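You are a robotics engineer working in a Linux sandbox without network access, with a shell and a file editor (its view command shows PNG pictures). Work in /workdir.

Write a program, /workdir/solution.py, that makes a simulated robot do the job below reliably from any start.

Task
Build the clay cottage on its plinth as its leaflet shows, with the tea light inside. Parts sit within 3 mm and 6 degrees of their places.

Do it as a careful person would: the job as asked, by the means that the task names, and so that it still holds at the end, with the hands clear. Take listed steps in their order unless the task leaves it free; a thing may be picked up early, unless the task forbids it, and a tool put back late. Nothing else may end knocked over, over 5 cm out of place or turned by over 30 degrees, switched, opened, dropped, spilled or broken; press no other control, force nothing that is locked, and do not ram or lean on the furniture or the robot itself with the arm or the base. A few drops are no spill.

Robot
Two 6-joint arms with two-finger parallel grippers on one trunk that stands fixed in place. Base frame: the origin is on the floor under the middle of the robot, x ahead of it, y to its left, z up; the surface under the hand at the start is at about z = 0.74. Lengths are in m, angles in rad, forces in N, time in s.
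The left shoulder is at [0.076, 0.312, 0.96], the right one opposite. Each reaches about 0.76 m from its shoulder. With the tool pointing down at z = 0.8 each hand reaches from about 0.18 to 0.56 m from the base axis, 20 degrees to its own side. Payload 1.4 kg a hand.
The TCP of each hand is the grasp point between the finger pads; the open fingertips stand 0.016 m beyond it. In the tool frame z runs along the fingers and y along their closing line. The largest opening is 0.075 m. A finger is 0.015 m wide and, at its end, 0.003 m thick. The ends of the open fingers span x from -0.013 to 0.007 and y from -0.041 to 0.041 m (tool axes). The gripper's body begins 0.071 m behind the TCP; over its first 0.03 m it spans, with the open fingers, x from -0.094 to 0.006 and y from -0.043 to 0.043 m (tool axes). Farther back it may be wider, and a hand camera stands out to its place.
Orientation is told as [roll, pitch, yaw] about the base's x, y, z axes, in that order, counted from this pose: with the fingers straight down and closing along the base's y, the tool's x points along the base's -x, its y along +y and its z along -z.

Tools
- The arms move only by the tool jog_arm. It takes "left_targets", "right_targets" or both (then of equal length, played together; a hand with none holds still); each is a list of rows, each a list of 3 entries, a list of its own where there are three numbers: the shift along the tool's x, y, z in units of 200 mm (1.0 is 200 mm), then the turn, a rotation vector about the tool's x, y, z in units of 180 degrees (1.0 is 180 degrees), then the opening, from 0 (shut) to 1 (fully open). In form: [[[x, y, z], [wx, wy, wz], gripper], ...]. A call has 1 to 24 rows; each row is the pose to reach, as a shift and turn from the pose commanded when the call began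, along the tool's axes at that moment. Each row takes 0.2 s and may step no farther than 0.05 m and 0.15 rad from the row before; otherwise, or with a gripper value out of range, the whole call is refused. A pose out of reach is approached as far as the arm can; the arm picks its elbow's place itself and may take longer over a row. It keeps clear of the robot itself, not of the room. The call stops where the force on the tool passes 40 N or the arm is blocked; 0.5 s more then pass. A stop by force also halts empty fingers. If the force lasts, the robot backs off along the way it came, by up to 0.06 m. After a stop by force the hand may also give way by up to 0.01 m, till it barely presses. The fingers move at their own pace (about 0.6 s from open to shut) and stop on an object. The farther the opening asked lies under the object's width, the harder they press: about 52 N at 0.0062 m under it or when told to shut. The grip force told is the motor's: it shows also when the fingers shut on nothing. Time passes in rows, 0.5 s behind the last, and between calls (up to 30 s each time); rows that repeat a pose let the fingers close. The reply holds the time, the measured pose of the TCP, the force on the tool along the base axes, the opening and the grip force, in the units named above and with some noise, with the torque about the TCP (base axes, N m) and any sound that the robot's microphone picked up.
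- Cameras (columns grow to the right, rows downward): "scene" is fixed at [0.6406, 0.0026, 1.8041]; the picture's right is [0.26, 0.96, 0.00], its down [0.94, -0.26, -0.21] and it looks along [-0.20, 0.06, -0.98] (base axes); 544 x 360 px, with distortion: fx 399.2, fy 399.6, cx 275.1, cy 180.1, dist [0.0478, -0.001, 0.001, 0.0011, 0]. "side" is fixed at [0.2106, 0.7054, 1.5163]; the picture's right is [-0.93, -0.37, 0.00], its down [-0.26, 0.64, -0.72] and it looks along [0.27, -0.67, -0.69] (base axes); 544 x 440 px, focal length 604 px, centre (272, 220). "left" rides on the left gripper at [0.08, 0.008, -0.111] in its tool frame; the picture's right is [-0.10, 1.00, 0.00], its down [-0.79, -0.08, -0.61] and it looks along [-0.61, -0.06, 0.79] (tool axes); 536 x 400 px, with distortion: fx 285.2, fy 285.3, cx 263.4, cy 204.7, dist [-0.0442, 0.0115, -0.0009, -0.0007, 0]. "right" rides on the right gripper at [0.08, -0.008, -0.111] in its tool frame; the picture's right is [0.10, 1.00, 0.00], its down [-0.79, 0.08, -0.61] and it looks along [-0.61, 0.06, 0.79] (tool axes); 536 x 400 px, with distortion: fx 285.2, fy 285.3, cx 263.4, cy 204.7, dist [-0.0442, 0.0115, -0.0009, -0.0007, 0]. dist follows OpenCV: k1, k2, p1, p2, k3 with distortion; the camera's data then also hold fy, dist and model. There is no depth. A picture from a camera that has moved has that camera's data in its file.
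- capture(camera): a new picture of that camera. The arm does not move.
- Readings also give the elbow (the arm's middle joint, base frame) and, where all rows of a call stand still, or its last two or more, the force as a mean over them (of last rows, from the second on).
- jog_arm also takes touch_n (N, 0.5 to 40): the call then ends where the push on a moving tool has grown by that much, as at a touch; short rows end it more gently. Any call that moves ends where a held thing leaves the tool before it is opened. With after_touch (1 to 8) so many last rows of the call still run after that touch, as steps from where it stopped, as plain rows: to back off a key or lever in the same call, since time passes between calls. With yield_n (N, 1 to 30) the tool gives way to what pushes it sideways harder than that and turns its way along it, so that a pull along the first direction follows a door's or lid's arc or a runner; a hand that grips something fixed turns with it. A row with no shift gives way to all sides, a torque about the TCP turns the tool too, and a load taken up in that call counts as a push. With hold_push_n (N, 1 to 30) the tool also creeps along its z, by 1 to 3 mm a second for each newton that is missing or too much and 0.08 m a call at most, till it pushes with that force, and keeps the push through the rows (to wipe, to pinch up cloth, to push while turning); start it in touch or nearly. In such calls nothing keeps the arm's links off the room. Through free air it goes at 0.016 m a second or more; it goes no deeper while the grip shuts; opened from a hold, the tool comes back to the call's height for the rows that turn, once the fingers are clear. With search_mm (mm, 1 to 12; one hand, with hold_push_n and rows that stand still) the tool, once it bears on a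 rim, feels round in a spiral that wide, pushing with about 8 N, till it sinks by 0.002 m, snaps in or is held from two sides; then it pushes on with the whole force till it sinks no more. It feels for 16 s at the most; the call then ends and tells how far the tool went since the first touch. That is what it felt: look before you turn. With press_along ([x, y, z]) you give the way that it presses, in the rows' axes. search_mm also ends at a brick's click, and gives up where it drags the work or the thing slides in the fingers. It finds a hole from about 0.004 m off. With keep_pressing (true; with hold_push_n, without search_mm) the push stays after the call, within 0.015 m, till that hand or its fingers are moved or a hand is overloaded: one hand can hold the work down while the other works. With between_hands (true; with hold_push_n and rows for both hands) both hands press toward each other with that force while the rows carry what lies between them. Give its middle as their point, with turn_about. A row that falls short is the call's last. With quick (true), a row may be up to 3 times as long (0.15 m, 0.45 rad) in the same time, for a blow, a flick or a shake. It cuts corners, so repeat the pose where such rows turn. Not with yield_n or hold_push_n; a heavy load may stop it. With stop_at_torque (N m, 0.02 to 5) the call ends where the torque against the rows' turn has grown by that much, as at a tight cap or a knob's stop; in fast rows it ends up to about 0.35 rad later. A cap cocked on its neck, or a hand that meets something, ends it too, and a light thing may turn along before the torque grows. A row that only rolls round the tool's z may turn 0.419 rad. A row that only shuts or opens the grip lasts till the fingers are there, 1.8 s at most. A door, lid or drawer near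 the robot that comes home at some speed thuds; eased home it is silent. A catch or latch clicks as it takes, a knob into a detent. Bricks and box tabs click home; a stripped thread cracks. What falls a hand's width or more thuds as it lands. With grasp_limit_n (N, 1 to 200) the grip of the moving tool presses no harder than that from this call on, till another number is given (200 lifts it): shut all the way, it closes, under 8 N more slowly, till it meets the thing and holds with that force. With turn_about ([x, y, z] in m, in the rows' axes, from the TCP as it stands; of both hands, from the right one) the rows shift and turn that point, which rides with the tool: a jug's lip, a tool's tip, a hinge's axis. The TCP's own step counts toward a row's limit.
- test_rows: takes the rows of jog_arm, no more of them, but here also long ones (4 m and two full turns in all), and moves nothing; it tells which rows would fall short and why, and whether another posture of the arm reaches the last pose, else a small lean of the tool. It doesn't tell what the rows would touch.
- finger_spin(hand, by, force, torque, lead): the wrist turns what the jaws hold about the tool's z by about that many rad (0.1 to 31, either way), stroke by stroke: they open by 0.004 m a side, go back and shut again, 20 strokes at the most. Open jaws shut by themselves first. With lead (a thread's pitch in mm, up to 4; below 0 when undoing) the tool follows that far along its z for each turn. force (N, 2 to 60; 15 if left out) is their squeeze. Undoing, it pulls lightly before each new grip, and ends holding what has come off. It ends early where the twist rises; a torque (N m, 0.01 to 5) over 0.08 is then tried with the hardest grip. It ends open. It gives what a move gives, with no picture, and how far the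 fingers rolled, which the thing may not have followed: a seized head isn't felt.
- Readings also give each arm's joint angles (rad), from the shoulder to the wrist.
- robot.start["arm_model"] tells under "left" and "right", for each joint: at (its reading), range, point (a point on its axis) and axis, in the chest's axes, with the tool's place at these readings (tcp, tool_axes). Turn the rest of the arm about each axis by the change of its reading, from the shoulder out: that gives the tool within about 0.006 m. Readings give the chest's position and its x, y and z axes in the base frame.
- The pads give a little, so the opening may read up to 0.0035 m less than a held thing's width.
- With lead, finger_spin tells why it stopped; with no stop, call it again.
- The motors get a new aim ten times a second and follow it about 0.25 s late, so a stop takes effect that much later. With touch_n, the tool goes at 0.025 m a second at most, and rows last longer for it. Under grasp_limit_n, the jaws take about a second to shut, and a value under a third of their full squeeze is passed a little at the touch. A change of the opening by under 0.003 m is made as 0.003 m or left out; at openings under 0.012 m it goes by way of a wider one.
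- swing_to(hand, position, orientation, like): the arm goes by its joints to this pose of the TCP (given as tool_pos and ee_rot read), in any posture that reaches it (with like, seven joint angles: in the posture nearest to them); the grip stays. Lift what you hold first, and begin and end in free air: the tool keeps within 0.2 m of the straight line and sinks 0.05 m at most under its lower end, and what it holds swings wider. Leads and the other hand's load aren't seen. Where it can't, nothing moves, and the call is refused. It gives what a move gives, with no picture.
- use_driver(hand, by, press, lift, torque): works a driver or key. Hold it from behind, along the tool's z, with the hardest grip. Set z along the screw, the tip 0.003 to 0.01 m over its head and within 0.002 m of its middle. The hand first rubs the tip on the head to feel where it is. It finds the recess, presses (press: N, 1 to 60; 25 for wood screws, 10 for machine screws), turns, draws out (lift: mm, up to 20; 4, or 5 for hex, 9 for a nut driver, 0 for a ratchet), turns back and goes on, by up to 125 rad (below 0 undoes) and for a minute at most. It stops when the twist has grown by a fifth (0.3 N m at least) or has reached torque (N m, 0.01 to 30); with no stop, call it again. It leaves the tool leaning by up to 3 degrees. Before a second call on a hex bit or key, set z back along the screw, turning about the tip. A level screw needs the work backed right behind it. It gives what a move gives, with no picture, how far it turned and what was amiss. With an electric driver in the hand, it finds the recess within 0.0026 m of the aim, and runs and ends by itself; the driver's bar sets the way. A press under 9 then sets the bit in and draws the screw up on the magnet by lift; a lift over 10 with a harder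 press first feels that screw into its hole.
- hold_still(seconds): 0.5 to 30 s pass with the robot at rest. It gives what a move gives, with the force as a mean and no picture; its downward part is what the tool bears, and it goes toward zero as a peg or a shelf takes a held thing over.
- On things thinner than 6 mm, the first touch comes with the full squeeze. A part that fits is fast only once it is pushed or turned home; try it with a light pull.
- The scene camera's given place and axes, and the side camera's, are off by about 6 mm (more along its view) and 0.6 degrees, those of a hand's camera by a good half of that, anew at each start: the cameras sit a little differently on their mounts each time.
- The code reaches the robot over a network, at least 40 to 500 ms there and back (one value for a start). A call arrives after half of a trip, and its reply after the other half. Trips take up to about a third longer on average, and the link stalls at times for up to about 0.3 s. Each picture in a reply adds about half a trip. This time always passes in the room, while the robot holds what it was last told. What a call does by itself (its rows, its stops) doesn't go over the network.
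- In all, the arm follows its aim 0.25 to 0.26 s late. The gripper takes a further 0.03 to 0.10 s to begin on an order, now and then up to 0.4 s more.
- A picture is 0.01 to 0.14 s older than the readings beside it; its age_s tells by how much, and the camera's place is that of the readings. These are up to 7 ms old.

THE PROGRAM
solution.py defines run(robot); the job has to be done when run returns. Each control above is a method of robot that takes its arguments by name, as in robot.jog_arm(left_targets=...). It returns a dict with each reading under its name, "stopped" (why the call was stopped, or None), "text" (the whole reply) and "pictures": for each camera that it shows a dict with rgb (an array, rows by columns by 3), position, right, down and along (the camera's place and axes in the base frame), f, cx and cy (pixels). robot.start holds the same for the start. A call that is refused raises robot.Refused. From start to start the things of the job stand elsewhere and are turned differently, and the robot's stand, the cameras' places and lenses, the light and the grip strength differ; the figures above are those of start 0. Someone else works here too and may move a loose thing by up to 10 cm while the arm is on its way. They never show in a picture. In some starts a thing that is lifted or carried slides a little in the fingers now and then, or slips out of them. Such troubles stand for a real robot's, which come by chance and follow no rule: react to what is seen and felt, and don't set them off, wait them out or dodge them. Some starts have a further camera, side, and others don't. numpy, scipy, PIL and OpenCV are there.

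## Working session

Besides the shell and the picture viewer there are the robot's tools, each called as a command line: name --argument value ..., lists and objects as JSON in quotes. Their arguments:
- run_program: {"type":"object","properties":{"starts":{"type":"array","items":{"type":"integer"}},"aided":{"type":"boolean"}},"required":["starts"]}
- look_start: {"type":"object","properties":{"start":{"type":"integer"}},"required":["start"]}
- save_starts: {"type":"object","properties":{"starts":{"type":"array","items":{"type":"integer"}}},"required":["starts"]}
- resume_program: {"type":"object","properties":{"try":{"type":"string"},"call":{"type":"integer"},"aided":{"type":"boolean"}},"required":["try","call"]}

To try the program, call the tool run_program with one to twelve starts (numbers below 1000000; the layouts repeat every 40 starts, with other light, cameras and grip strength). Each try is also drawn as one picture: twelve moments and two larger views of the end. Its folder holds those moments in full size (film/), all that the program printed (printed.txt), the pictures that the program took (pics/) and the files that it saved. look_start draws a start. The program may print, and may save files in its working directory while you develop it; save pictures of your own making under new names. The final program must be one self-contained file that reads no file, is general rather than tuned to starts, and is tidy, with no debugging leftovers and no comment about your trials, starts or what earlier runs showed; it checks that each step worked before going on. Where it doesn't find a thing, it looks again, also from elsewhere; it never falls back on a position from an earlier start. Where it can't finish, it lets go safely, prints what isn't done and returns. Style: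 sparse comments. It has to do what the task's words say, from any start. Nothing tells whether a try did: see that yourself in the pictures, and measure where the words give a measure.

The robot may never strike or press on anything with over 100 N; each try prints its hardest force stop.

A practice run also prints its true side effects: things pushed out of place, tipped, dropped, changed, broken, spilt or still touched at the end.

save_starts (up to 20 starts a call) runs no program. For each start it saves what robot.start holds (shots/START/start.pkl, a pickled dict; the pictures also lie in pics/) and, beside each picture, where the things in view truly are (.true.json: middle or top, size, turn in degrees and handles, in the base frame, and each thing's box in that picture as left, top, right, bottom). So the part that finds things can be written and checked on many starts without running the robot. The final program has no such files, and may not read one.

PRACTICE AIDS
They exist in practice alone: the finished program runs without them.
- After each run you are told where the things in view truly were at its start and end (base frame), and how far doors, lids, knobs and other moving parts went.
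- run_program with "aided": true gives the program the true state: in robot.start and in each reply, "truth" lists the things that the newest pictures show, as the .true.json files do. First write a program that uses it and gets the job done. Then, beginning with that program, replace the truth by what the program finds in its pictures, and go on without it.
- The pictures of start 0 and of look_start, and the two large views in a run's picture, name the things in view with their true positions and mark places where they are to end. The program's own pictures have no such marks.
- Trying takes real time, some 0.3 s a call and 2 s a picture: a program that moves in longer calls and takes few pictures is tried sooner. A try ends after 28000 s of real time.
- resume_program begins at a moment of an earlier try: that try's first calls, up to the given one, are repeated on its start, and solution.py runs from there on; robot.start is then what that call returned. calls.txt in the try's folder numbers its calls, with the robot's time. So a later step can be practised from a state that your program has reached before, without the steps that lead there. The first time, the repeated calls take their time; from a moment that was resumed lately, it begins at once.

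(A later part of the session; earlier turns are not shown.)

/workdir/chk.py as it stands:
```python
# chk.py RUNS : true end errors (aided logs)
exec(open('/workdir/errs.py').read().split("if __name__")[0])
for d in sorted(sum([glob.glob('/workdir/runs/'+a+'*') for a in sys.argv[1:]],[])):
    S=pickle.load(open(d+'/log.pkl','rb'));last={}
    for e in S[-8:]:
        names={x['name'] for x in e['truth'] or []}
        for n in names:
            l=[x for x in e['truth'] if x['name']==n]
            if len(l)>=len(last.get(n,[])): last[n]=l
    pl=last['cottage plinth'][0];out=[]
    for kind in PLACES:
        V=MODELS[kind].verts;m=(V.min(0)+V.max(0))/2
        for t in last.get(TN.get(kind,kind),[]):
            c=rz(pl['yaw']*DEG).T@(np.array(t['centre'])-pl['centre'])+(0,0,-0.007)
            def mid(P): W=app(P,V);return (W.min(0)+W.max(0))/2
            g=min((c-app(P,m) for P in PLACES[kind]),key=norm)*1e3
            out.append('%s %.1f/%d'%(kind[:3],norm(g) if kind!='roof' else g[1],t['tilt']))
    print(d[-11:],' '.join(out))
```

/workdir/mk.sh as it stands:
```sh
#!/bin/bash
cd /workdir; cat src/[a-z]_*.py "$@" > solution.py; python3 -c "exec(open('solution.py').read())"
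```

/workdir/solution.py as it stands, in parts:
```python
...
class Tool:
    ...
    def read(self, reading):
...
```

```bash
cd /workdir && ./mk.sh dev_live.py && python3 -c "import ast;ast.parse(open('solution.py').read())" && cp -r src src_old9; cat dev_live.py
```

```text
import pickle,time,traceback
np.set_printoptions(precision=1,suppress=True,linewidth=250)
_F=[None];_S=[];_N=[3];_T=[0];_TR=[None];_J=[None]
def say(*a):
    if _F[0] is None: _F[0]=open('log.txt','w')
    print('%4.0f'%_T[0],*a,file=_F[0],flush=True)
def mmdeg(T): return '[%s]'%' '.join('%.1f'%v for v in log(T)*[1e3,1e3,1e3,57.3,57.3,57.3])
SHORT={'slotted board':'SB','peg board':'PB','plinth':'PL','tea light':'tea','doorway gable':'gD','window gable':'gW','wall 1':'w1','wall 2':'w2','roof 1':'r1','roof 2':'r2','round tree':'rnd','chimney':'chi','poplar':'pop','fence':'fen','ridge':'rid'}
def sn(b): return SHORT.get(b.name,b.name)
def near_place(w,p):
    pl=[w.plinth.T@a@S for a in PLACES[p.kind] for S in symmetry(p.kind)]
    E=min((inv(T)@p.T for T in pl),key=lambda E:norm(log(E)*[30,30,10,1,1,1]))
    return E
class _R:
    def __init__(s,r): s.r=r;s.start=r.start;s.Refused=r.Refused
    def capture(s,**k):
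        r=s.r.capture(**k);_N[0]+=1;_TR[0]=r.get('truth');return r
    def __getattr__(s,n):
        def f(**k):
            try: r=getattr(s.r,n)(**k)
            except s.Refused as e: say('REFUSED',str(e)[:200]);raise
            _T[0]=r.get('t',_T[0]);s.last=r
            if r.get('stopped') or any(x in r['text'] for x in('reach','left the','slip','sound','heard','thud','click','crack')): say('TEXT',r.get('stopped'),[l for l in r['text'].splitlines() if not l.startswith(('left_','right_','chest','t:'))])
            return r
        return f
def _state(w):
    nm=lambda o:None if o is None else o.name if isinstance(o,Frame) else 'tool%d'%o.s
    return dict(P=np.float32(w.filter.P),frames={o.name+str(k):(nm(o.parent),o.local) for k,o in enumerate(w.filter.owners) if isinstance(o,Frame)},
      tools=[{k:v for k,v in vars(h.tool).items() if k!='filter'} for h in w.hands],hands=[(h.opening,nm(h.held),getattr(h.camera,'cloth',None)) for h in w.hands],top=w.top)
_look=World.look
def look(w,hand=None,focus=()):
    st=_state(w);t0=time.process_time();before={b:(b.parent,b.local) for b in w.things.values() if b.known};v=_look(w,hand,focus)
    _S.append(dict(n=_N[0],side=hand.side if hand else 'scene',before=st,after={k:x for k,x in _state(w).items() if k!='P'},truth=_TR[0],focus=[getattr(b,'name',None) for b in focus]))
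    j=_J[0];focus=[b for b in v.found if b is j.focus or b is j.focus.parent or b is w.plinth or (not v.found[b].good and v.found[b].edges>=100)]
    out=['%s:%d/%.2f/%.2f'%(sn(b),v.found[b].edges,v.found[b].fit,v.found[b].fill) for b in focus]
    for b,(par,loc) in before.items():
        d=log(inv(loc)@b.local)
        if norm(d[:3])>0.0015 or norm(d[3:])>0.035: out.append('MOVED %s%s'%(sn(b),mmdeg(inv(loc)@b.local)))
    p=j.focus;e=''
    if p.known and p.name in PARTS and w.plinth.known and norm(near_place(w,p)[:3,3])<0.1: e='at'+mmdeg(near_place(w,p))
    elif p.known and j.plan and not j.plan.hand.held and hand is j.plan.hand: e='to'+mmdeg(inv(p.T@j.plan.take)@hand.T)
    f='lag%s'%(difference(hand.read_pose(),hand.order)[:3]*1e3) if j.plan and hand is j.plan.hand else ''
    say('  #%d'%_N[0],hand.side[0].upper() if hand else 'S',e,f,*out)
    return v
World.look=look
def _wrap(name,before=None,after=None):
    g=getattr(Job,name)
    def h(j,*a,**k):
        if before: before(j,*a)
        try: r=g(j,*a,**k)
        except Trouble as t:
            if not hasattr(t,'said'): t.said=1;say('TROUBLE in',name,t)
            raise
        if after: after(j,r,*a)
        return r
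    setattr(Job,name,h)
def _pit(T): return round(np.arcsin(-T[2,0])*57.3)
def _grasp(j,p,plan,*a):
    j.focus,j.plan=p,plan;say('GRASP',p.name,plan.hand.side,'cost %.1f pitch %d'%(plan.cost,_pit(p.T@plan.take)),(p.T[:3,3]*1e3).round(),'take',(plan.take[:3,3]*1e3).round())
def _loc(j,t): j.focus,j.plan=t,None;say('LOCATE',t.name,t.known)
_wrap('grasp',_grasp,lambda j,r,p,plan,*a:say('  gripped %.1f of %.1f'%(plan.hand.opening*1e3,plan.width*1e3)))
_wrap('locate',_loc,lambda j,r,t:say('  found',t.name,(t.T[:3,3]*1e3).round(),round(heading(t.T)*57.3)))
_wrap('place',lambda j,p,plan:(setattr(j,'focus',p),setattr(j,'plan',plan),say('PLACE',p.name,'in hand',mmdeg(plan.take@p.local),'pitch',_pit(plan.base.T@plan.leave@plan.take))),lambda j,r,p,plan:say('DONE',p.name,mmdeg(near_place(j.world,p)),j.seated(p)))
_wrap('slide',lambda j,t,by:say('SLIDE',t.name,(t.T[:2,3]*1e3).round(),round(heading(t.T)*57.3),'by',(by[:2]*1e3).round(),round(by[5]*57.3)))
_wrap('fetch',lambda j,p:(setattr(j,'focus',p),say('FETCH',p.name,(p.T[:3,3]*1e3).round())))
_wrap('station',lambda j,p,plan:(setattr(j,'focus',p),setattr(j,'plan',None)))
_wrap('rest_plan',lambda j,p,*a:say('REST',p.name))
_wrap('relay_plan',lambda j,p,*a:say('RELAY',p.name))
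_sg=Hand.set_grip;_go=Hand.go
def set_grip(h,o):
    j=_J[0];p=j.focus;T0=h.T;R=(p.T[:3,:3] if p.known else np.eye(3)).T;mid=[]
    def go(h,*a,**k): r=_go(h,*a,**k);mid.append(h.T);return r
    Hand.go=go
    try: _sg(h,o)
    finally: Hand.go=_go
    say('  SHUT' if o==0 else '  OPEN',sn(p),R@(mid[0]-T0)[:3,3]*1e3,R@(h.T-mid[0])[:3,3]*1e3)
Hand.set_grip=set_grip
_dr=Job.drag
def drag(j,h,t,by):
    _p=Hand.pressing;tr=[];T0=t.T
    def pr(h,T,p,f): tr.append('%.0f/%.1f/z%.1f'%(norm((t.T-T0)[:2,3])*1e3,norm(f[:2]),(h.T-T)[2,3]*1e3));return _p(h,T,p,f)
    Hand.pressing=pr
    try: _dr(j,h,t,by)
    finally: Hand.pressing=_p;say('  DRAG',*tr)
Job.drag=drag
_wrap('insert',lambda j,p,plan,g:(say('INSERT',p.name,g.hover.z),setattr(j,'n0',_N[0])),lambda j,r,p,plan,g:say('IN',sn(p),g.hover.z,(_N[0]-j.n0)//4))
_wrap('straighten',lambda j,p,n:(setattr(j,'focus',p),setattr(j,'plan',None),say('STRAIGHTEN',p.name,mmdeg(near_place(j.world,p)))),lambda j,r,p,n:say('  straightened',r,mmdeg(near_place(j.world,p))))
_wrap('review',lambda j:(setattr(j,'plan',None),say('REVIEW')),lambda j,r:[say('  final',p.name,mmdeg(near_place(j.world,p))) for p in j.parts if p.known])
def _corner(j):
    p,plan,g,place,side=j.feel;E=inv(plan.base.T@plan.leave)@p.T;c=lead(p.kind,g.hover,side)[1];d=side.T@(app(E,c)-c)*1e3;r=side.T@log(E)[3:]*57.3*np.linalg.det(side)
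    return '(%.1f %.1f %.1f t%.1f l%.1f)'%(*d,r[1],-r[0])
_fi=Job.feel_in
def feel_in(j,p,plan,g,place):
    sides=g.side;j.feel=(p,plan,g,place,sides);j.trail=[];P0=j.plinth.T
    try: _fi(j,p,plan,g,place)
    finally: say('  FEEL',sn(p),'%d/%d/%g'%(np.arctan2(sides[1,0],sides[0,0])*57.3,np.linalg.det(sides).round(),g.hover.tip+g.hover.lean),*j.trail,'seen',_corner(j) if p.known else '','pl %.1f'%(norm((j.plinth.T-P0)[:2,3])*1e3));j.feel=None
Job.feel_in=feel_in;Job.feel=None
_fo=Hand.follow
def follow(h,postures,step):
    j=_J[0];log_=j.feel and step==0.004
    if log_ and not j.trail: j.trail.append(_corner(j))
    r=_fo(h,postures,step)
    if log_: j.trail.append(_corner(j))
    return r
Hand.follow=follow
_wrap('advance');_wrap('recover')
_init=Job.__init__
def init(j,robot): _init(j,robot);_J[0]=j;j.focus,j.plan=j.plinth,None
Job.__init__=init
_run=run
def run(robot):
    t0=time.time()
    try: _run(_R(robot))
    except Exception: say(traceback.format_exc());print(traceback.format_exc()[-300:])
    j=_J[0];say('END real %.0f cpu %.0f'%(time.time()-t0,time.process_time()),[p.name for p in j.parts if not j.seated(p)])
    pickle.dump(_S,open('log.pkl','wb'))
```

run_program --starts '[76,116,148,81,94,97,104,42,44,46,48,50]' --aided true

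```text
start 76: the program ran to its end; ended at 1455 s after 730 calls; force stops 0; side effects: none; picture: runs/029_start76/film.png
truly, at the start (base frame, m): cottage plinth middle [0.439, -0.036, 0.747], turned 75.0 degrees; doorway gable middle [0.464, 0.274, 0.789], turned -87.0 degrees; window gable middle [0.47, 0.169, 0.789], turned -87.0 degrees; side wall middle [0.409, 0.271, 0.773], turned -87.0 degrees; side wall middle [0.415, 0.167, 0.773], turned -87.0 degrees; clay door middle [0.36, 0.164, 0.768], turned -87.0 degrees; clay fence middle [0.355, 0.268, 0.763], turned -87.0 degrees; roof half middle [0.485, -0.238, 0.752], turned -80.0 degrees; roof half middle [0.204, -0.302, 0.752], turned 165.0 degrees; roof ridge middle [0.327, -0.227, 0.756], turned -88.0 degrees; chimney middle [0.329, -0.274, 0.763], turned -88.0 degrees; poplar tree middle [0.331, -0.319, 0.78], turned -88.0 degrees; round tree middle [0.333, -0.364, 0.766], turned -88.0 degrees; battery tea light middle [0.202, 0.126, 0.758], turned 58.0 degrees; peg board middle [0.33, -0.294, 0.747], turned -88.0 degrees; slotted board middle [0.412, 0.219, 0.747], turned -87.0 degrees
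truly, at the end (base frame, m): cottage plinth middle [0.394, -0.01, 0.747], turned 76.0 degrees; doorway gable middle [0.415, -0.015, 0.789], turned -104.0 degrees; window gable middle [0.351, 0.001, 0.789], turned -104.0 degrees; side wall middle [0.374, -0.04, 0.773], turned -14.0 degrees; side wall middle [0.391, 0.026, 0.773], turned -14.0 degrees; clay door middle [0.429, -0.035, 0.768], turned -13.0 degrees; clay fence middle [0.447, 0.045, 0.763], turned -103.0 degrees; roof half middle [0.392, 0.021, 0.822], turned 76.0 degrees; roof half middle [0.377, -0.036, 0.822], turned -104.0 degrees; roof ridge middle [0.383, -0.008, 0.836], turned -104.0 degrees; chimney middle [0.383, -0.008, 0.855], turned -95.0 degrees; poplar tree middle [0.343, -0.08, 0.782], turned -63.0 degrees; round tree middle [0.387, 0.074, 0.768], turned 56.0 degrees; clock movement middle [0.292, -0.561, 0.774], turned -98.0 degrees; sunflower dial middle [0.439, -0.515, 0.749], turned -80.0 degrees; clock case middle [0.399, -0.73, 0.755], turned -90.0 degrees
The cottage is built.

start 116: the program ran to its end; ended at 1319 s after 758 calls; force stops 0; side effects: none; picture: runs/029_start116/film.png
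truly, at the start (base frame, m): cottage plinth middle [0.439, -0.036, 0.747], turned 75.0 degrees; doorway gable middle [0.464, 0.274, 0.789], turned -87.0 degrees; window gable middle [0.47, 0.169, 0.789], turned -87.0 degrees; side wall middle [0.409, 0.271, 0.773], turned -87.0 degrees; side wall middle [0.415, 0.167, 0.773], turned -87.0 degrees; clay door middle [0.36, 0.164, 0.768], turned -87.0 degrees; clay fence middle [0.355, 0.268, 0.763], turned -87.0 degrees; roof half middle [0.485, -0.238, 0.752], turned -80.0 degrees; roof half middle [0.204, -0.302, 0.752], turned 165.0 degrees; roof ridge middle [0.327, -0.227, 0.756], turned -88.0 degrees; chimney middle [0.329, -0.274, 0.763], turned -88.0 degrees; poplar tree middle [0.331, -0.319, 0.78], turned -88.0 degrees; round tree middle [0.333, -0.364, 0.766], turned -88.0 degrees; battery tea light middle [0.202, 0.126, 0.758], turned 58.0 degrees; peg board middle [0.33, -0.294, 0.747], turned -88.0 degrees; slotted board middle [0.412, 0.219, 0.747], turned -87.0 degrees
truly, at the end (base frame, m): cottage plinth middle [0.387, -0.017, 0.747], turned 69.0 degrees; doorway gable middle [0.407, -0.024, 0.789], turned -111.0 degrees; window gable middle [0.345, -0.001, 0.789], turned -111.0 degrees; side wall middle [0.388, 0.02, 0.773], turned -21.0 degrees; side wall middle [0.365, -0.044, 0.773], turned -21.0 degrees; clay door middle [0.419, -0.046, 0.768], turned -21.0 degrees; clay fence middle [0.447, 0.032, 0.763], turned -111.0 degrees; roof half middle [0.385, 0.016, 0.822], turned 69.0 degrees; roof half middle [0.365, -0.04, 0.822], turned -111.0 degrees; roof ridge middle [0.375, -0.013, 0.836], turned -111.0 degrees; chimney middle [0.375, -0.013, 0.855], turned -144.0 degrees; poplar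 tree middle [0.327, -0.08, 0.782], turned 89.0 degrees; round tree middle [0.39, 0.068, 0.768], turned 48.0 degrees; battery tea light middle [0.377, -0.012, 0.767], turned 26.0 degrees; clock movement middle [0.292, -0.561, 0.774], turned -98.0 degrees; sunflower dial middle [0.439, -0.515, 0.749], turned -80.0 degrees
The cottage is built.

start 148: the program ran to its end; ended at 1790 s after 936 calls; force stops 0; side effects: none; picture: runs/029_start148/film.png
truly, at the start (base frame, m): cottage plinth middle [0.545, -0.058, 0.747], turned 1.0 degrees; doorway gable middle [0.641, 0.185, 0.789], turned -104.0 degrees; window gable middle [0.616, 0.083, 0.789], turned -104.0 degrees; side wall middle [0.588, 0.198, 0.773], turned -104.0 degrees; side wall middle [0.562, 0.097, 0.773], turned -104.0 degrees; clay door middle [0.509, 0.11, 0.768], turned -104.0 degrees; clay fence middle [0.534, 0.211, 0.763], turned -104.0 degrees; roof half middle [0.761, -0.376, 0.752], turned 126.0 degrees; roof half middle [0.544, -0.354, 0.752], turned 0.0 degrees; roof ridge middle [0.39, -0.209, 0.756], turned -73.0 degrees; chimney middle [0.403, -0.254, 0.763], turned -73.0 degrees; poplar tree middle [0.416, -0.297, 0.78], turned -73.0 degrees; round tree middle [0.429, -0.34, 0.766], turned -73.0 degrees; battery tea light middle [0.39, -0.027, 0.758], turned -22.0 degrees; peg board middle [0.409, -0.273, 0.747], turned -73.0 degrees
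truly, at the end (base frame, m): cottage plinth middle [0.398, -0.041, 0.747], turned -20.0 degrees; doorway gable middle [0.391, -0.061, 0.789], turned 160.0 degrees; window gable middle [0.414, 0.001, 0.789], turned -20.0 degrees; side wall middle [0.37, -0.019, 0.773], turned 70.0 degrees; side wall middle [0.434, -0.041, 0.773], turned -110.0 degrees; clay door middle [0.369, -0.073, 0.768], turned -110.0 degrees; clay fence middle [0.447, -0.1, 0.763], turned 160.0 degrees; roof half middle [0.43, -0.039, 0.822], turned -20.0 degrees; roof half middle [0.375, -0.019, 0.822], turned 160.0 degrees; roof ridge middle [0.402, -0.029, 0.836], turned -20.0 degrees; chimney middle [0.402, -0.029, 0.855], turned 161.0 degrees; poplar tree middle [0.335, 0.018, 0.782], turned -40.0 degrees; round tree middle [0.482, -0.043, 0.768], turned -19.0 degrees; battery tea light middle [0.403, -0.031, 0.767], turned 140.0 degrees; clock movement middle [0.442, -0.611, 0.774], turned -98.0 degrees; peg board middle [0.409, -0.273, 0.747], turned -73.0 degrees
Trying again: the plinth is not where it was.
The cottage is built.

start 81: the program ran to its end; ended at 1603 s after 682 calls; force stops 0; side effects: none; picture: runs/029_start81/film.png
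truly, at the start (base frame, m): cottage plinth middle [0.489, 0.015, 0.747], turned -82.0 degrees; doorway gable middle [0.576, 0.322, 0.789], turned -89.0 degrees; window gable middle [0.579, 0.218, 0.789], turned -89.0 degrees; side wall middle [0.521, 0.321, 0.773], turned -89.0 degrees; side wall middle [0.524, 0.217, 0.773], turned -89.0 degrees; clay door middle [0.469, 0.215, 0.768], turned -89.0 degrees; clay fence middle [0.466, 0.319, 0.763], turned -89.0 degrees; roof half middle [0.642, 0.065, 0.752], turned 9.0 degrees; roof half middle [0.577, -0.198, 0.752], turned -140.0 degrees; roof ridge middle [0.376, -0.176, 0.756], turned -106.0 degrees; chimney middle [0.363, -0.221, 0.763], turned -106.0 degrees; poplar tree middle [0.351, -0.264, 0.78], turned -106.0 degrees; round tree middle [0.338, -0.307, 0.766], turned -106.0 degrees; battery tea light middle [0.348, -0.035, 0.758], turned 27.0 degrees; peg board middle [0.358, -0.24, 0.747], turned -106.0 degrees; slotted board middle [0.523, 0.269, 0.747], turned -89.0 degrees
truly, at the end (base frame, m): cottage plinth middle [0.402, 0.008, 0.747], turned -58.0 degrees; doorway gable middle [0.384, -0.004, 0.789], turned -59.0 degrees; window gable middle [0.44, 0.031, 0.789], turned -58.0 degrees; side wall middle [0.43, -0.016, 0.773], turned 32.0 degrees; side wall middle [0.394, 0.042, 0.773], turned 32.0 degrees; clay door middle [0.36, 0.001, 0.768], turned -149.0 degrees; clay fence middle [0.404, -0.069, 0.763], turned 122.0 degrees; roof half middle [0.642, 0.065, 0.752], turned 9.0 degrees; roof half middle [0.427, -0.012, 0.822], turned -59.0 degrees; roof ridge middle [0.376, -0.176, 0.756], turned -106.0 degrees; chimney middle [0.363, -0.221, 0.763], turned -106.0 degrees; poplar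 tree middle [0.351, -0.264, 0.78], turned -106.0 degrees; round tree middle [0.338, -0.307, 0.766], turned -106.0 degrees; battery tea light middle [0.412, 0.014, 0.767], turned 130.0 degrees; clock movement middle [0.392, -0.511, 0.774], turned -98.0 degrees; clock case middle [0.499, -0.68, 0.755], turned -90.0 degrees
Trying again: the plinth is not where it was.
Trying again: the roof is not where it was.
Trying again: the roof is not where it was.
Trying again: the roof is not where it was.
Trying again: the roof is not where it was.
Trying again: the roof is not where it was.
Trying again: the roof is not where it was.
Trying again: the roof is not where it was.
Trying again: the roof is not where it was.
Trying again: the roof is not where it was.
Not in place: roof 1, ridge, chimney, poplar, round tree.

start 94: the program ran to its end; ended at 2020 s after 945 calls; force stops 0; side effects: none; picture: runs/029_start94/film.png
truly, at the start (base frame, m): cottage plinth middle [0.322, 0.024, 0.747], turned -94.0 degrees; doorway gable middle [0.504, 0.317, 0.789], turned -91.0 degrees; window gable middle [0.502, 0.212, 0.789], turned -91.0 degrees; side wall middle [0.449, 0.318, 0.773], turned -91.0 degrees; side wall middle [0.447, 0.214, 0.773], turned -91.0 degrees; clay door middle [0.392, 0.215, 0.768], turned -91.0 degrees; clay fence middle [0.394, 0.319, 0.763], turned -91.0 degrees; roof half middle [0.485, 0.067, 0.752], turned -84.0 degrees; roof half middle [0.536, -0.141, 0.752], turned -77.0 degrees; roof ridge middle [0.36, -0.176, 0.756], turned -71.0 degrees; chimney middle [0.376, -0.22, 0.763], turned -71.0 degrees; poplar tree middle [0.39, -0.263, 0.78], turned -71.0 degrees; round tree middle [0.405, -0.305, 0.766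], turned -71.0 degrees; battery tea light middle [0.319, 0.256, 0.758], turned 146.0 degrees; slotted board middle [0.448, 0.266, 0.747], turned -91.0 degrees; peg board middle [0.382, -0.239, 0.747], turned -71.0 degrees
truly, at the end (base frame, m): cottage plinth middle [0.355, 0.001, 0.747], turned -49.0 degrees; doorway gable middle [0.339, -0.013, 0.789], turned 130.0 degrees; window gable middle [0.39, 0.03, 0.789], turned -49.0 degrees; side wall middle [0.387, -0.018, 0.773], turned -139.0 degrees; side wall middle [0.342, 0.033, 0.773], turned 40.0 degrees; clay door middle [0.315, -0.013, 0.768], turned -140.0 degrees; clay fence middle [0.37, -0.075, 0.763], turned -50.0 degrees; roof half middle [0.383, -0.014, 0.822], turned -49.0 degrees; roof half middle [0.347, 0.032, 0.822], turned 131.0 degrees; roof ridge middle [0.363, 0.008, 0.836], turned -49.0 degrees; chimney middle [0.47, -0.123, 0.749], turned -154.0 degrees; poplar tree middle [0.39, -0.263, 0.78], turned -71.0 degrees; round tree middle [0.405, -0.305, 0.766], turned -71.0 degrees; battery tea light middle [0.365, 0.007, 0.767], turned 118.0 degrees; clock movement middle [0.342, -0.511, 0.774], turned -98.0 degrees; clock case middle [0.449, -0.68, 0.755], turned -90.0 degrees
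Trying again: the chimney is nowhere to be seen.
Trying again: the chimney is nowhere to be seen.
Trying again: the chimney is nowhere to be seen.
Trying again: the chimney is nowhere to be seen.
Trying again: the chimney is nowhere to be seen.
Trying again: the chimney is nowhere to be seen.
Trying again: the chimney is nowhere to be seen.
Trying again: the chimney is nowhere to be seen.
Trying again: the chimney is nowhere to be seen.
Trying again: the chimney is nowhere to be seen.
Trying again: the chimney is nowhere to be seen.
Trying again: the chimney is nowhere to be seen.
Trying again: the chimney is nowhere to be seen.
Trying again: the chimney is nowhere to be seen.
Trying again: the chimney is nowhere to be seen.
Trying again: the chimney is nowhere to be seen.
Not in place: chimney, poplar, round tree.

start 97: the program ran to its end; ended at 1600 s after 773 calls; force stops 0; side effects: none; picture: runs/029_start97/film.png
truly, at the start (base frame, m): cottage plinth middle [0.512, 0.016, 0.747], turned -23.0 degrees; doorway gable middle [0.585, 0.317, 0.789], turned -84.0 degrees; window gable middle [0.595, 0.213, 0.789], turned -84.0 degrees; side wall middle [0.531, 0.311, 0.773], turned -84.0 degrees; side wall middle [0.541, 0.207, 0.773], turned -84.0 degrees; clay door middle [0.486, 0.202, 0.768], turned -84.0 degrees; clay fence middle [0.476, 0.306, 0.763], turned -84.0 degrees; roof half middle [0.553, -0.153, 0.752], turned -87.0 degrees; roof half middle [0.544, -0.266, 0.752], turned 59.0 degrees; roof ridge middle [0.425, -0.154, 0.756], turned -99.0 degrees; chimney middle [0.417, -0.2, 0.763], turned -99.0 degrees; poplar tree middle [0.41, -0.245, 0.78], turned -99.0 degrees; round tree middle [0.403, -0.289, 0.766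], turned -99.0 degrees; battery tea light middle [0.292, -0.038, 0.758], turned 104.0 degrees; peg board middle [0.414, -0.22, 0.747], turned -99.0 degrees; slotted board middle [0.536, 0.259, 0.747], turned -84.0 degrees
truly, at the end (base frame, m): cottage plinth middle [0.397, 0.007, 0.747], turned -57.0 degrees; doorway gable middle [0.38, -0.005, 0.789], turned 123.0 degrees; window gable middle [0.436, 0.031, 0.789], turned -57.0 degrees; side wall middle [0.389, 0.041, 0.773], turned 33.0 degrees; side wall middle [0.427, -0.016, 0.773], turned 33.0 degrees; clay door middle [0.356, -0.001, 0.768], turned -146.0 degrees; clay fence middle [0.402, -0.069, 0.763], turned 123.0 degrees; roof half middle [0.393, 0.038, 0.822], turned 123.0 degrees; roof half middle [0.424, -0.012, 0.822], turned -57.0 degrees; roof ridge middle [0.408, 0.012, 0.836], turned -57.0 degrees; chimney middle [0.409, 0.012, 0.855], turned -176.0 degrees; poplar tree middle [0.383, 0.092, 0.782], turned 23.0 degrees; round tree middle [0.464, -0.046, 0.768], turned -56.0 degrees; battery tea light middle [0.407, 0.013, 0.767], turned 67.0 degrees; clock movement middle [0.392, -0.511, 0.774], turned -98.0 degrees; clock case middle [0.499, -0.68, 0.755], turned -90.0 degrees
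The cottage is built.

start 104: the program ran to its end; ended at 1774 s after 890 calls; force stops 0; side effects: none; picture: runs/029_start104/film.png
truly, at the start (base frame, m): cottage plinth middle [0.326, 0.074, 0.747], turned -145.0 degrees; doorway gable middle [0.401, 0.369, 0.789], turned -85.0 degrees; window gable middle [0.411, 0.265, 0.789], turned -85.0 degrees; side wall middle [0.347, 0.364, 0.773], turned -85.0 degrees; side wall middle [0.356, 0.26, 0.773], turned -85.0 degrees; clay door middle [0.301, 0.255, 0.768], turned -85.0 degrees; clay fence middle [0.292, 0.359, 0.763], turned -85.0 degrees; roof half middle [0.502, -0.086, 0.752], turned -172.0 degrees; roof half middle [0.544, -0.251, 0.752], turned -87.0 degrees; roof ridge middle [0.335, -0.12, 0.756], turned -100.0 degrees; chimney middle [0.327, -0.167, 0.763], turned -100.0 degrees; poplar tree middle [0.319, -0.211, 0.78], turned -100.0 degrees; round tree middle [0.312, -0.255, 0.766], turned -100.0 degrees; battery tea light middle [0.527, 0.041, 0.758], turned -81.0 degrees; slotted board middle [0.351, 0.312, 0.747], turned -85.0 degrees; peg board middle [0.323, -0.186, 0.747], turned -100.0 degrees
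truly, at the end (base frame, m): cottage plinth middle [0.41, 0.055, 0.747], turned -122.0 degrees; doorway gable middle [0.392, 0.065, 0.789], turned 58.0 degrees; window gable middle [0.448, 0.03, 0.789], turned 58.0 degrees; side wall middle [0.438, 0.077, 0.773], turned 148.0 degrees; side wall middle [0.402, 0.019, 0.773], turned -32.0 degrees; clay door middle [0.385, 0.089, 0.768], turned -32.0 degrees; clay fence middle [0.343, 0.018, 0.763], turned -122.0 degrees; roof half middle [0.404, 0.023, 0.822], turned -122.0 degrees; roof half middle [0.436, 0.072, 0.822], turned 58.0 degrees; roof ridge middle [0.42, 0.048, 0.836], turned 58.0 degrees; chimney middle [0.42, 0.048, 0.855], turned -142.0 degrees; poplar tree middle [0.482, 0.104, 0.782], turned -141.0 degrees; round tree middle [0.391, -0.028, 0.768], turned -122.0 degrees; battery tea light middle [0.42, 0.048, 0.767], turned -64.0 degrees; clock movement middle [0.292, -0.461, 0.774], turned -98.0 degrees; clock case middle [0.399, -0.63, 0.755], turned -90.0 degrees
Trying again: the plinth is not where it was.
Trying again: the right hand came down on something.
Trying again: the right hand came down on something.
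Trying again: the right hand came down on something.
The cottage is built.

start 42: the program ran to its end; ended at 1692 s after 781 calls; force stops 0; side effects: none; picture: runs/029_start42/film.png
truly, at the start (base frame, m): cottage plinth middle [0.397, 0.015, 0.747], turned 174.0 degrees; doorway gable middle [0.564, 0.32, 0.789], turned -81.0 degrees; window gable middle [0.58, 0.217, 0.789], turned -81.0 degrees; side wall middle [0.51, 0.312, 0.773], turned -81.0 degrees; side wall middle [0.526, 0.209, 0.773], turned -81.0 degrees; clay door middle [0.471, 0.201, 0.768], turned -81.0 degrees; clay fence middle [0.456, 0.304, 0.763], turned -81.0 degrees; roof half middle [0.576, -0.009, 0.752], turned -49.0 degrees; roof half middle [0.567, -0.308, 0.752], turned -116.0 degrees; roof ridge middle [0.391, -0.168, 0.756], turned -68.0 degrees; chimney middle [0.408, -0.212, 0.763], turned -68.0 degrees; poplar tree middle [0.425, -0.254, 0.78], turned -68.0 degrees; round tree middle [0.442, -0.296, 0.766], turned -68.0 degrees; battery tea light middle [0.304, 0.195, 0.758], turned -98.0 degrees; clock movement middle [0.392, -0.511, 0.774], turned -98.0 degrees; peg board middle [0.416, -0.23, 0.747], turned -68.0 degrees
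truly, at the end (base frame, m): cottage plinth middle [0.387, 0.028, 0.747], turned 131.0 degrees; doorway gable middle [0.403, 0.042, 0.789], turned 131.0 degrees; window gable middle [0.353, -0.001, 0.789], turned -49.0 degrees; side wall middle [0.4, -0.006, 0.773], turned 41.0 degrees; side wall middle [0.355, 0.046, 0.773], turned 40.0 degrees; clay door middle [0.428, 0.041, 0.768], turned 40.0 degrees; clay fence middle [0.373, 0.103, 0.763], turned -50.0 degrees; roof half middle [0.359, 0.043, 0.822], turned 131.0 degrees; roof half middle [0.398, -0.001, 0.822], turned -49.0 degrees; roof ridge middle [0.379, 0.021, 0.836], turned -49.0 degrees; chimney middle [0.379, 0.022, 0.855], turned -129.0 degrees; poplar tree middle [0.414, -0.055, 0.782], turned 130.0 degrees; round tree middle [0.315, 0.071, 0.768], turned -69.0 degrees; battery tea light middle [0.379, 0.02, 0.767], turned -74.0 degrees; clock movement middle [0.392, -0.511, 0.774], turned -98.0 degrees; clock case middle [0.499, -0.68, 0.755], turned -90.0 degrees
Trying again: the tea light is not where it was.
The cottage is built.

start 44: the program ran to its end; ended at 1683 s after 753 calls; force stops 0; side effects: none; picture: runs/029_start44/film.png
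truly, at the start (base frame, m): cottage plinth middle [0.431, 0.072, 0.747], turned 100.0 degrees; doorway gable middle [0.532, 0.369, 0.789], turned -92.0 degrees; window gable middle [0.528, 0.265, 0.789], turned -92.0 degrees; side wall middle [0.477, 0.371, 0.773], turned -92.0 degrees; side wall middle [0.473, 0.267, 0.773], turned -92.0 degrees; clay door middle [0.418, 0.269, 0.768], turned -92.0 degrees; clay fence middle [0.423, 0.373, 0.763], turned -92.0 degrees; roof half middle [0.299, 0.012, 0.752], turned -178.0 degrees; roof half middle [0.593, -0.165, 0.752], turned -17.0 degrees; roof ridge middle [0.408, -0.125, 0.756], turned -113.0 degrees; chimney middle [0.39, -0.169, 0.763], turned -113.0 degrees; poplar tree middle [0.373, -0.21, 0.78], turned -113.0 degrees; round tree middle [0.355, -0.252, 0.766], turned -113.0 degrees; battery tea light middle [0.313, 0.243, 0.758], turned -27.0 degrees; peg board middle [0.382, -0.187, 0.747], turned -113.0 degrees; slotted board middle [0.475, 0.319, 0.747], turned -92.0 degrees
truly, at the end (base frame, m): cottage plinth middle [0.418, 0.066, 0.747], turned 110.0 degrees; doorway gable middle [0.437, 0.074, 0.789], turned -70.0 degrees; window gable middle [0.375, 0.051, 0.789], turned -70.0 degrees; side wall middle [0.395, 0.095, 0.773], turned -160.0 degrees; side wall middle [0.417, 0.031, 0.773], turned 20.0 degrees; clay door middle [0.46, 0.065, 0.768], turned -160.0 degrees; clay fence middle [0.431, 0.141, 0.763], turned 110.0 degrees; roof half middle [0.397, 0.09, 0.822], turned 110.0 degrees; roof half middle [0.417, 0.035, 0.822], turned -70.0 degrees; roof ridge middle [0.407, 0.062, 0.836], turned -70.0 degrees; chimney middle [0.407, 0.062, 0.855], turned -130.0 degrees; poplar tree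 middle [0.413, -0.02, 0.782], turned 70.0 degrees; round tree middle [0.365, 0.133, 0.768], turned -90.0 degrees; battery tea light middle [0.406, 0.063, 0.767], turned -137.0 degrees; clock movement middle [0.392, -0.461, 0.774], turned -98.0 degrees; clock case middle [0.499, -0.63, 0.755], turned -90.0 degrees
Trying again: the tea light is not where it was.
The cottage is built.

start 46: the program ran to its end; ended at 2018 s after 972 calls; force stops 0; side effects: none; picture: runs/029_start46/film.png
truly, at the start (base frame, m): cottage plinth middle [0.435, 0.06, 0.747], turned -85.0 degrees; doorway gable middle [0.486, 0.35, 0.789], turned -98.0 degrees; window gable middle [0.471, 0.247, 0.789], turned -98.0 degrees; side wall middle [0.432, 0.358, 0.773], turned -98.0 degrees; side wall middle [0.417, 0.255, 0.773], turned -98.0 degrees; clay door middle [0.362, 0.263, 0.768], turned -98.0 degrees; clay fence middle [0.377, 0.365, 0.763], turned -98.0 degrees; roof half middle [0.587, -0.118, 0.752], turned 7.0 degrees; roof half middle [0.473, -0.241, 0.752], turned -148.0 degrees; roof ridge middle [0.319, -0.121, 0.756], turned -82.0 degrees; chimney middle [0.325, -0.168, 0.763], turned -82.0 degrees; poplar tree middle [0.331, -0.213, 0.78], turned -82.0 degrees; round tree middle [0.338, -0.257, 0.766], turned -82.0 degrees; battery tea light middle [0.581, 0.144, 0.758], turned -19.0 degrees; peg board middle [0.328, -0.188, 0.747], turned -82.0 degrees; slotted board middle [0.424, 0.306, 0.747], turned -98.0 degrees
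truly, at the end (base frame, m): cottage plinth middle [0.434, 0.06, 0.747], turned -85.0 degrees; doorway gable middle [0.412, 0.057, 0.789], turned 95.0 degrees; window gable middle [0.479, 0.063, 0.789], turned 95.0 degrees; side wall middle [0.449, 0.026, 0.773], turned -176.0 degrees; side wall middle [0.443, 0.094, 0.773], turned 4.0 degrees; clay door middle [0.394, 0.072, 0.768], turned -175.0 degrees; clay fence middle [0.402, -0.01, 0.763], turned 95.0 degrees; roof half middle [0.44, 0.089, 0.822], turned 95.0 degrees; roof half middle [0.446, 0.031, 0.822], turned -85.0 degrees; roof ridge middle [0.444, 0.061, 0.836], turned 94.0 degrees; chimney middle [0.444, 0.06, 0.855], turned -165.0 degrees; poplar tree middle [0.461, 0.142, 0.782], turned -85.0 degrees; round tree middle [0.468, -0.019, 0.768], turned 95.0 degrees; battery tea light middle [0.446, 0.06, 0.767], turned -67.0 degrees; clock movement middle [0.342, -0.461, 0.774], turned -98.0 degrees; clock case middle [0.449, -0.63, 0.755], turned -90.0 degrees
The cottage is built.

start 48: the program ran to its end; ended at 1406 s after 723 calls; force stops 0; side effects: none; picture: runs/029_start48/film.png
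truly, at the start (base frame, m): cottage plinth middle [0.488, 0.07, 0.747], turned -96.0 degrees; doorway gable middle [0.595, 0.36, 0.789], turned -92.0 degrees; window gable middle [0.591, 0.256, 0.789], turned -92.0 degrees; side wall middle [0.54, 0.362, 0.773], turned -92.0 degrees; side wall middle [0.536, 0.258, 0.773], turned -92.0 degrees; clay door middle [0.481, 0.26, 0.768], turned -92.0 degrees; clay fence middle [0.485, 0.363, 0.763], turned -92.0 degrees; roof half middle [0.333, 0.069, 0.752], turned 115.0 degrees; roof half middle [0.646, -0.167, 0.752], turned 158.0 degrees; roof ridge middle [0.399, -0.121, 0.756], turned -99.0 degrees; chimney middle [0.392, -0.167, 0.763], turned -99.0 degrees; poplar tree middle [0.385, -0.212, 0.78], turned -99.0 degrees; round tree middle [0.379, -0.256, 0.766], turned -99.0 degrees; battery tea light middle [0.297, 0.2, 0.758], turned -123.0 degrees; clock movement middle [0.392, -0.461, 0.774], turned -98.0 degrees; sunflower dial middle [0.539, -0.415, 0.749], turned -80.0 degrees
truly, at the end (base frame, m): cottage plinth middle [0.486, 0.07, 0.747], turned -96.0 degrees; doorway gable middle [0.465, 0.072, 0.789], turned -96.0 degrees; window gable middle [0.53, 0.064, 0.789], turned -96.0 degrees; side wall middle [0.501, 0.102, 0.773], turned 174.0 degrees; side wall middle [0.494, 0.035, 0.773], turned -6.0 degrees; clay door middle [0.449, 0.09, 0.768], turned -6.0 degrees; clay fence middle [0.441, 0.008, 0.763], turned -96.0 degrees; roof half middle [0.501, 0.097, 0.822], turned 84.0 degrees; roof half middle [0.497, 0.039, 0.822], turned -96.0 degrees; roof ridge middle [0.498, 0.067, 0.836], turned -96.0 degrees; chimney middle [0.497, 0.067, 0.855], turned 4.0 degrees; poplar tree middle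 [0.528, 0.145, 0.782], turned -156.0 degrees; round tree middle [0.504, -0.013, 0.768], turned -76.0 degrees; battery tea light middle [0.498, 0.068, 0.767], turned -158.0 degrees; clock movement middle [0.392, -0.461, 0.774], turned -98.0 degrees; clock case middle [0.499, -0.63, 0.755], turned -90.0 degrees
The cottage is built.

start 50: the program ran to its end; ended at 2160 s after 1055 calls; force stops 0; side effects: none; picture: runs/029_start50/film.png
truly, at the start (base frame, m): cottage plinth middle [0.554, 0.07, 0.747], turned -179.0 degrees; doorway gable middle [0.601, 0.353, 0.789], turned -73.0 degrees; window gable middle [0.632, 0.253, 0.789], turned -73.0 degrees; side wall middle [0.549, 0.336, 0.773], turned -73.0 degrees; side wall middle [0.58, 0.237, 0.773], turned -73.0 degrees; clay door middle [0.527, 0.221, 0.768], turned -73.0 degrees; clay fence middle [0.496, 0.32, 0.763], turned -73.0 degrees; roof half middle [0.65, -0.068, 0.752], turned 62.0 degrees; roof half middle [0.68, -0.244, 0.752], turned 84.0 degrees; roof ridge middle [0.468, -0.085, 0.756], turned -80.0 degrees; chimney middle [0.477, -0.131, 0.763], turned -80.0 degrees; poplar tree middle [0.485, -0.176, 0.78], turned -80.0 degrees; round tree middle [0.493, -0.22, 0.766], turned -80.0 degrees; battery tea light middle [0.363, 0.077, 0.758], turned -52.0 degrees; clock movement middle [0.442, -0.461, 0.774], turned -98.0 degrees; sunflower dial middle [0.589, -0.415, 0.749], turned -80.0 degrees
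truly, at the end (base frame, m): cottage plinth middle [0.39, 0.05, 0.747], turned 150.0 degrees; doorway gable middle [0.4, 0.068, 0.789], turned -31.0 degrees; window gable middle [0.367, 0.011, 0.789], turned -30.0 degrees; side wall middle [0.413, 0.023, 0.773], turned -120.0 degrees; side wall middle [0.354, 0.058, 0.773], turned -121.0 degrees; clay door middle [0.516, 0.225, 0.768], turned -78.0 degrees; clay fence middle [0.352, 0.116, 0.763], turned -30.0 degrees; roof half middle [0.65, -0.068, 0.752], turned 62.0 degrees; roof half middle [0.68, -0.244, 0.752], turned 84.0 degrees; roof ridge middle [0.468, -0.085, 0.756], turned -80.0 degrees; chimney middle [0.477, -0.131, 0.763], turned -80.0 degrees; poplar tree middle [0.485, -0.176, 0.78], turned -80.0 degrees; round tree middle [0.493, -0.22, 0.766], turned -80.0 degrees; battery tea light middle [0.384, 0.04, 0.767], turned -105.0 degrees; clock movement middle [0.442, -0.461, 0.774], turned -98.0 degrees; clock case middle [0.549, -0.63, 0.755], turned -90.0 degrees
Trying again: the door is not where it was.
Trying again: the door is not where it was.
Trying again: the door is not where it was.
Trying again: the door is nowhere to be seen.
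Trying again: the door is nowhere to be seen.
Trying again: the door is nowhere to be seen.
Trying again: the door is nowhere to be seen.
Trying again: the door is nowhere to be seen.
Trying again: the door is nowhere to be seen.
Trying again: the door is not where it was.
Trying again: the door is nowhere to be seen.
Trying again: the door is nowhere to be seen.
Trying again: the door is nowhere to be seen.
Trying again: the door is nowhere to be seen.
Trying again: the door is nowhere to be seen.
Not in place: door, roof 1, roof 2, ridge, chimney, poplar, round tree.
```

```bash
cd /workdir; python3 chk.py 029 2>&1 | tail -14; grep -n "TROUBLE" runs/029_start81/log.txt | head -12; cat lg.py
```

```text
29_start104 tea 0.7/0 doo 1.1/0 win 1.4/0 wal 0.7/0 wal 1.0/0 fen 1.2/0 doo 1.1/0 roo -0.1/35 roo 1.0/35 rid 0.8/0 chi 0.7/0 pop 1.1/0 rou 1.0/0
29_start116 tea 1.4/0 doo 0.9/0 win 0.4/0 wal 1.1/0 wal 1.5/0 fen 1.3/0 doo 1.3/0 roo 1.7/35 roo 0.3/35 rid 0.9/0 chi 0.9/0 pop 0.6/0 rou 0.8/0
29_start148 tea 1.6/0 doo 0.6/0 win 0.8/0 wal 1.0/0 wal 0.6/0 fen 0.7/0 doo 0.7/0 roo 0.8/35 roo 0.8/35 rid 0.8/0 chi 0.8/0 pop 0.6/0 rou 0.4/0
029_start42 tea 1.1/0 doo 0.7/0 win 0.4/0 wal 0.7/0 wal 0.8/0 fen 0.7/0 doo 0.8/0 roo -0.7/35 roo -1.3/35 rid 1.4/0 chi 2.2/0 pop 0.4/0 rou 0.9/0
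029_start44 tea 1.3/0 doo 1.0/0 win 1.1/0 wal 1.3/0 wal 1.8/0 fen 0.1/0 doo 1.3/0 roo -0.5/35 roo -0.5/35 rid 0.5/0 chi 0.4/0 pop 0.9/0 rou 1.1/0
029_start46 tea 1.1/0 doo 1.9/2 win 1.1/0 wal 1.3/0 wal 1.0/0 fen 0.9/0 doo 1.4/0 roo -3.5/35 roo -2.6/35 rid 2.0/0 chi 2.2/0 pop 0.7/0 rou 1.7/0
029_start48 tea 0.8/0 doo 0.5/0 win 1.4/0 wal 0.9/0 wal 0.6/0 fen 0.5/0 doo 0.9/0 roo 0.1/35 roo 2.2/35 rid 1.8/0 chi 2.0/0 pop 1.0/0 rou 0.8/0
029_start50 tea 0.4/0 doo 0.3/0 win 0.8/0 wal 0.8/0 wal 1.6/0 fen 0.2/0 doo 175.1/19 roo -39.8/0 roo 97.6/0 rid 170.4/0 chi 214.9/0 pop 162.3/0 rou 341.6/0
029_start76 tea 1.3/0 doo 1.0/0 win 0.3/0 wal 0.5/0 wal 0.7/0 fen 0.2/0 doo 1.0/0 roo -2.6/35 roo -1.8/35 rid 1.2/0 chi 1.1/0 pop 1.5/0 rou 0.2/0
029_start81 tea 0.4/0 doo 1.2/0 win 0.7/0 wal 1.6/0 wal 1.3/0 fen 1.2/0 doo 0.6/0 roo 221.7/0 roo -1.4/35 rid 209.8/0 chi 257.4/0 pop 359.8/0 rou 291.7/0
029_start94 tea 2.1/0 doo 0.7/0 win 1.4/0 wal 1.5/0 wal 1.6/0 fen 1.3/0 doo 1.0/0 roo -0.7/35 roo 2.3/35 rid 1.4/0 chi 199.5/89 pop 352.2/0 rou 264.3/0
029_start97 tea 0.6/0 doo 0.8/0 win 1.6/1 wal 1.2/0 wal 1.8/0 fen 0.9/0 doo 1.3/0 roo 1.5/35 roo 0.3/35 rid 1.8/0 chi 2.5/0 pop 1.2/0 rou 1.0/0
88: 334 TROUBLE in station the plinth is not where it was
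337:1058 TROUBLE in grasp the roof is not where it was
347:1124 TROUBLE in grasp the roof is not where it was
357:1197 TROUBLE in grasp the roof is not where it was
367:1262 TROUBLE in grasp the roof is not where it was
377:1326 TROUBLE in grasp the roof is not where it was
387:1395 TROUBLE in grasp the roof is not where it was
397:1462 TROUBLE in grasp the roof is not where it was
407:1524 TROUBLE in grasp the roof is not where it was
417:1586 TROUBLE in grasp the roof is not where it was
# lg.py RUN from to : log lines between picture numbers, shortened
import sys,re,glob
d=glob.glob('/workdir/runs/'+sys.argv[1])[0];a,b=int(sys.argv[2]),int(sys.argv[3]);n=0
for l in open(d+'/log.txt'):
    m=re.search(r'#(\d+)',l)
    if m: n=int(m.group(1))
    if a<=n<=b: print(re.sub(r' +',' ',l.rstrip())[:int(sys.argv[4]) if len(sys.argv)>4 else 190])
```

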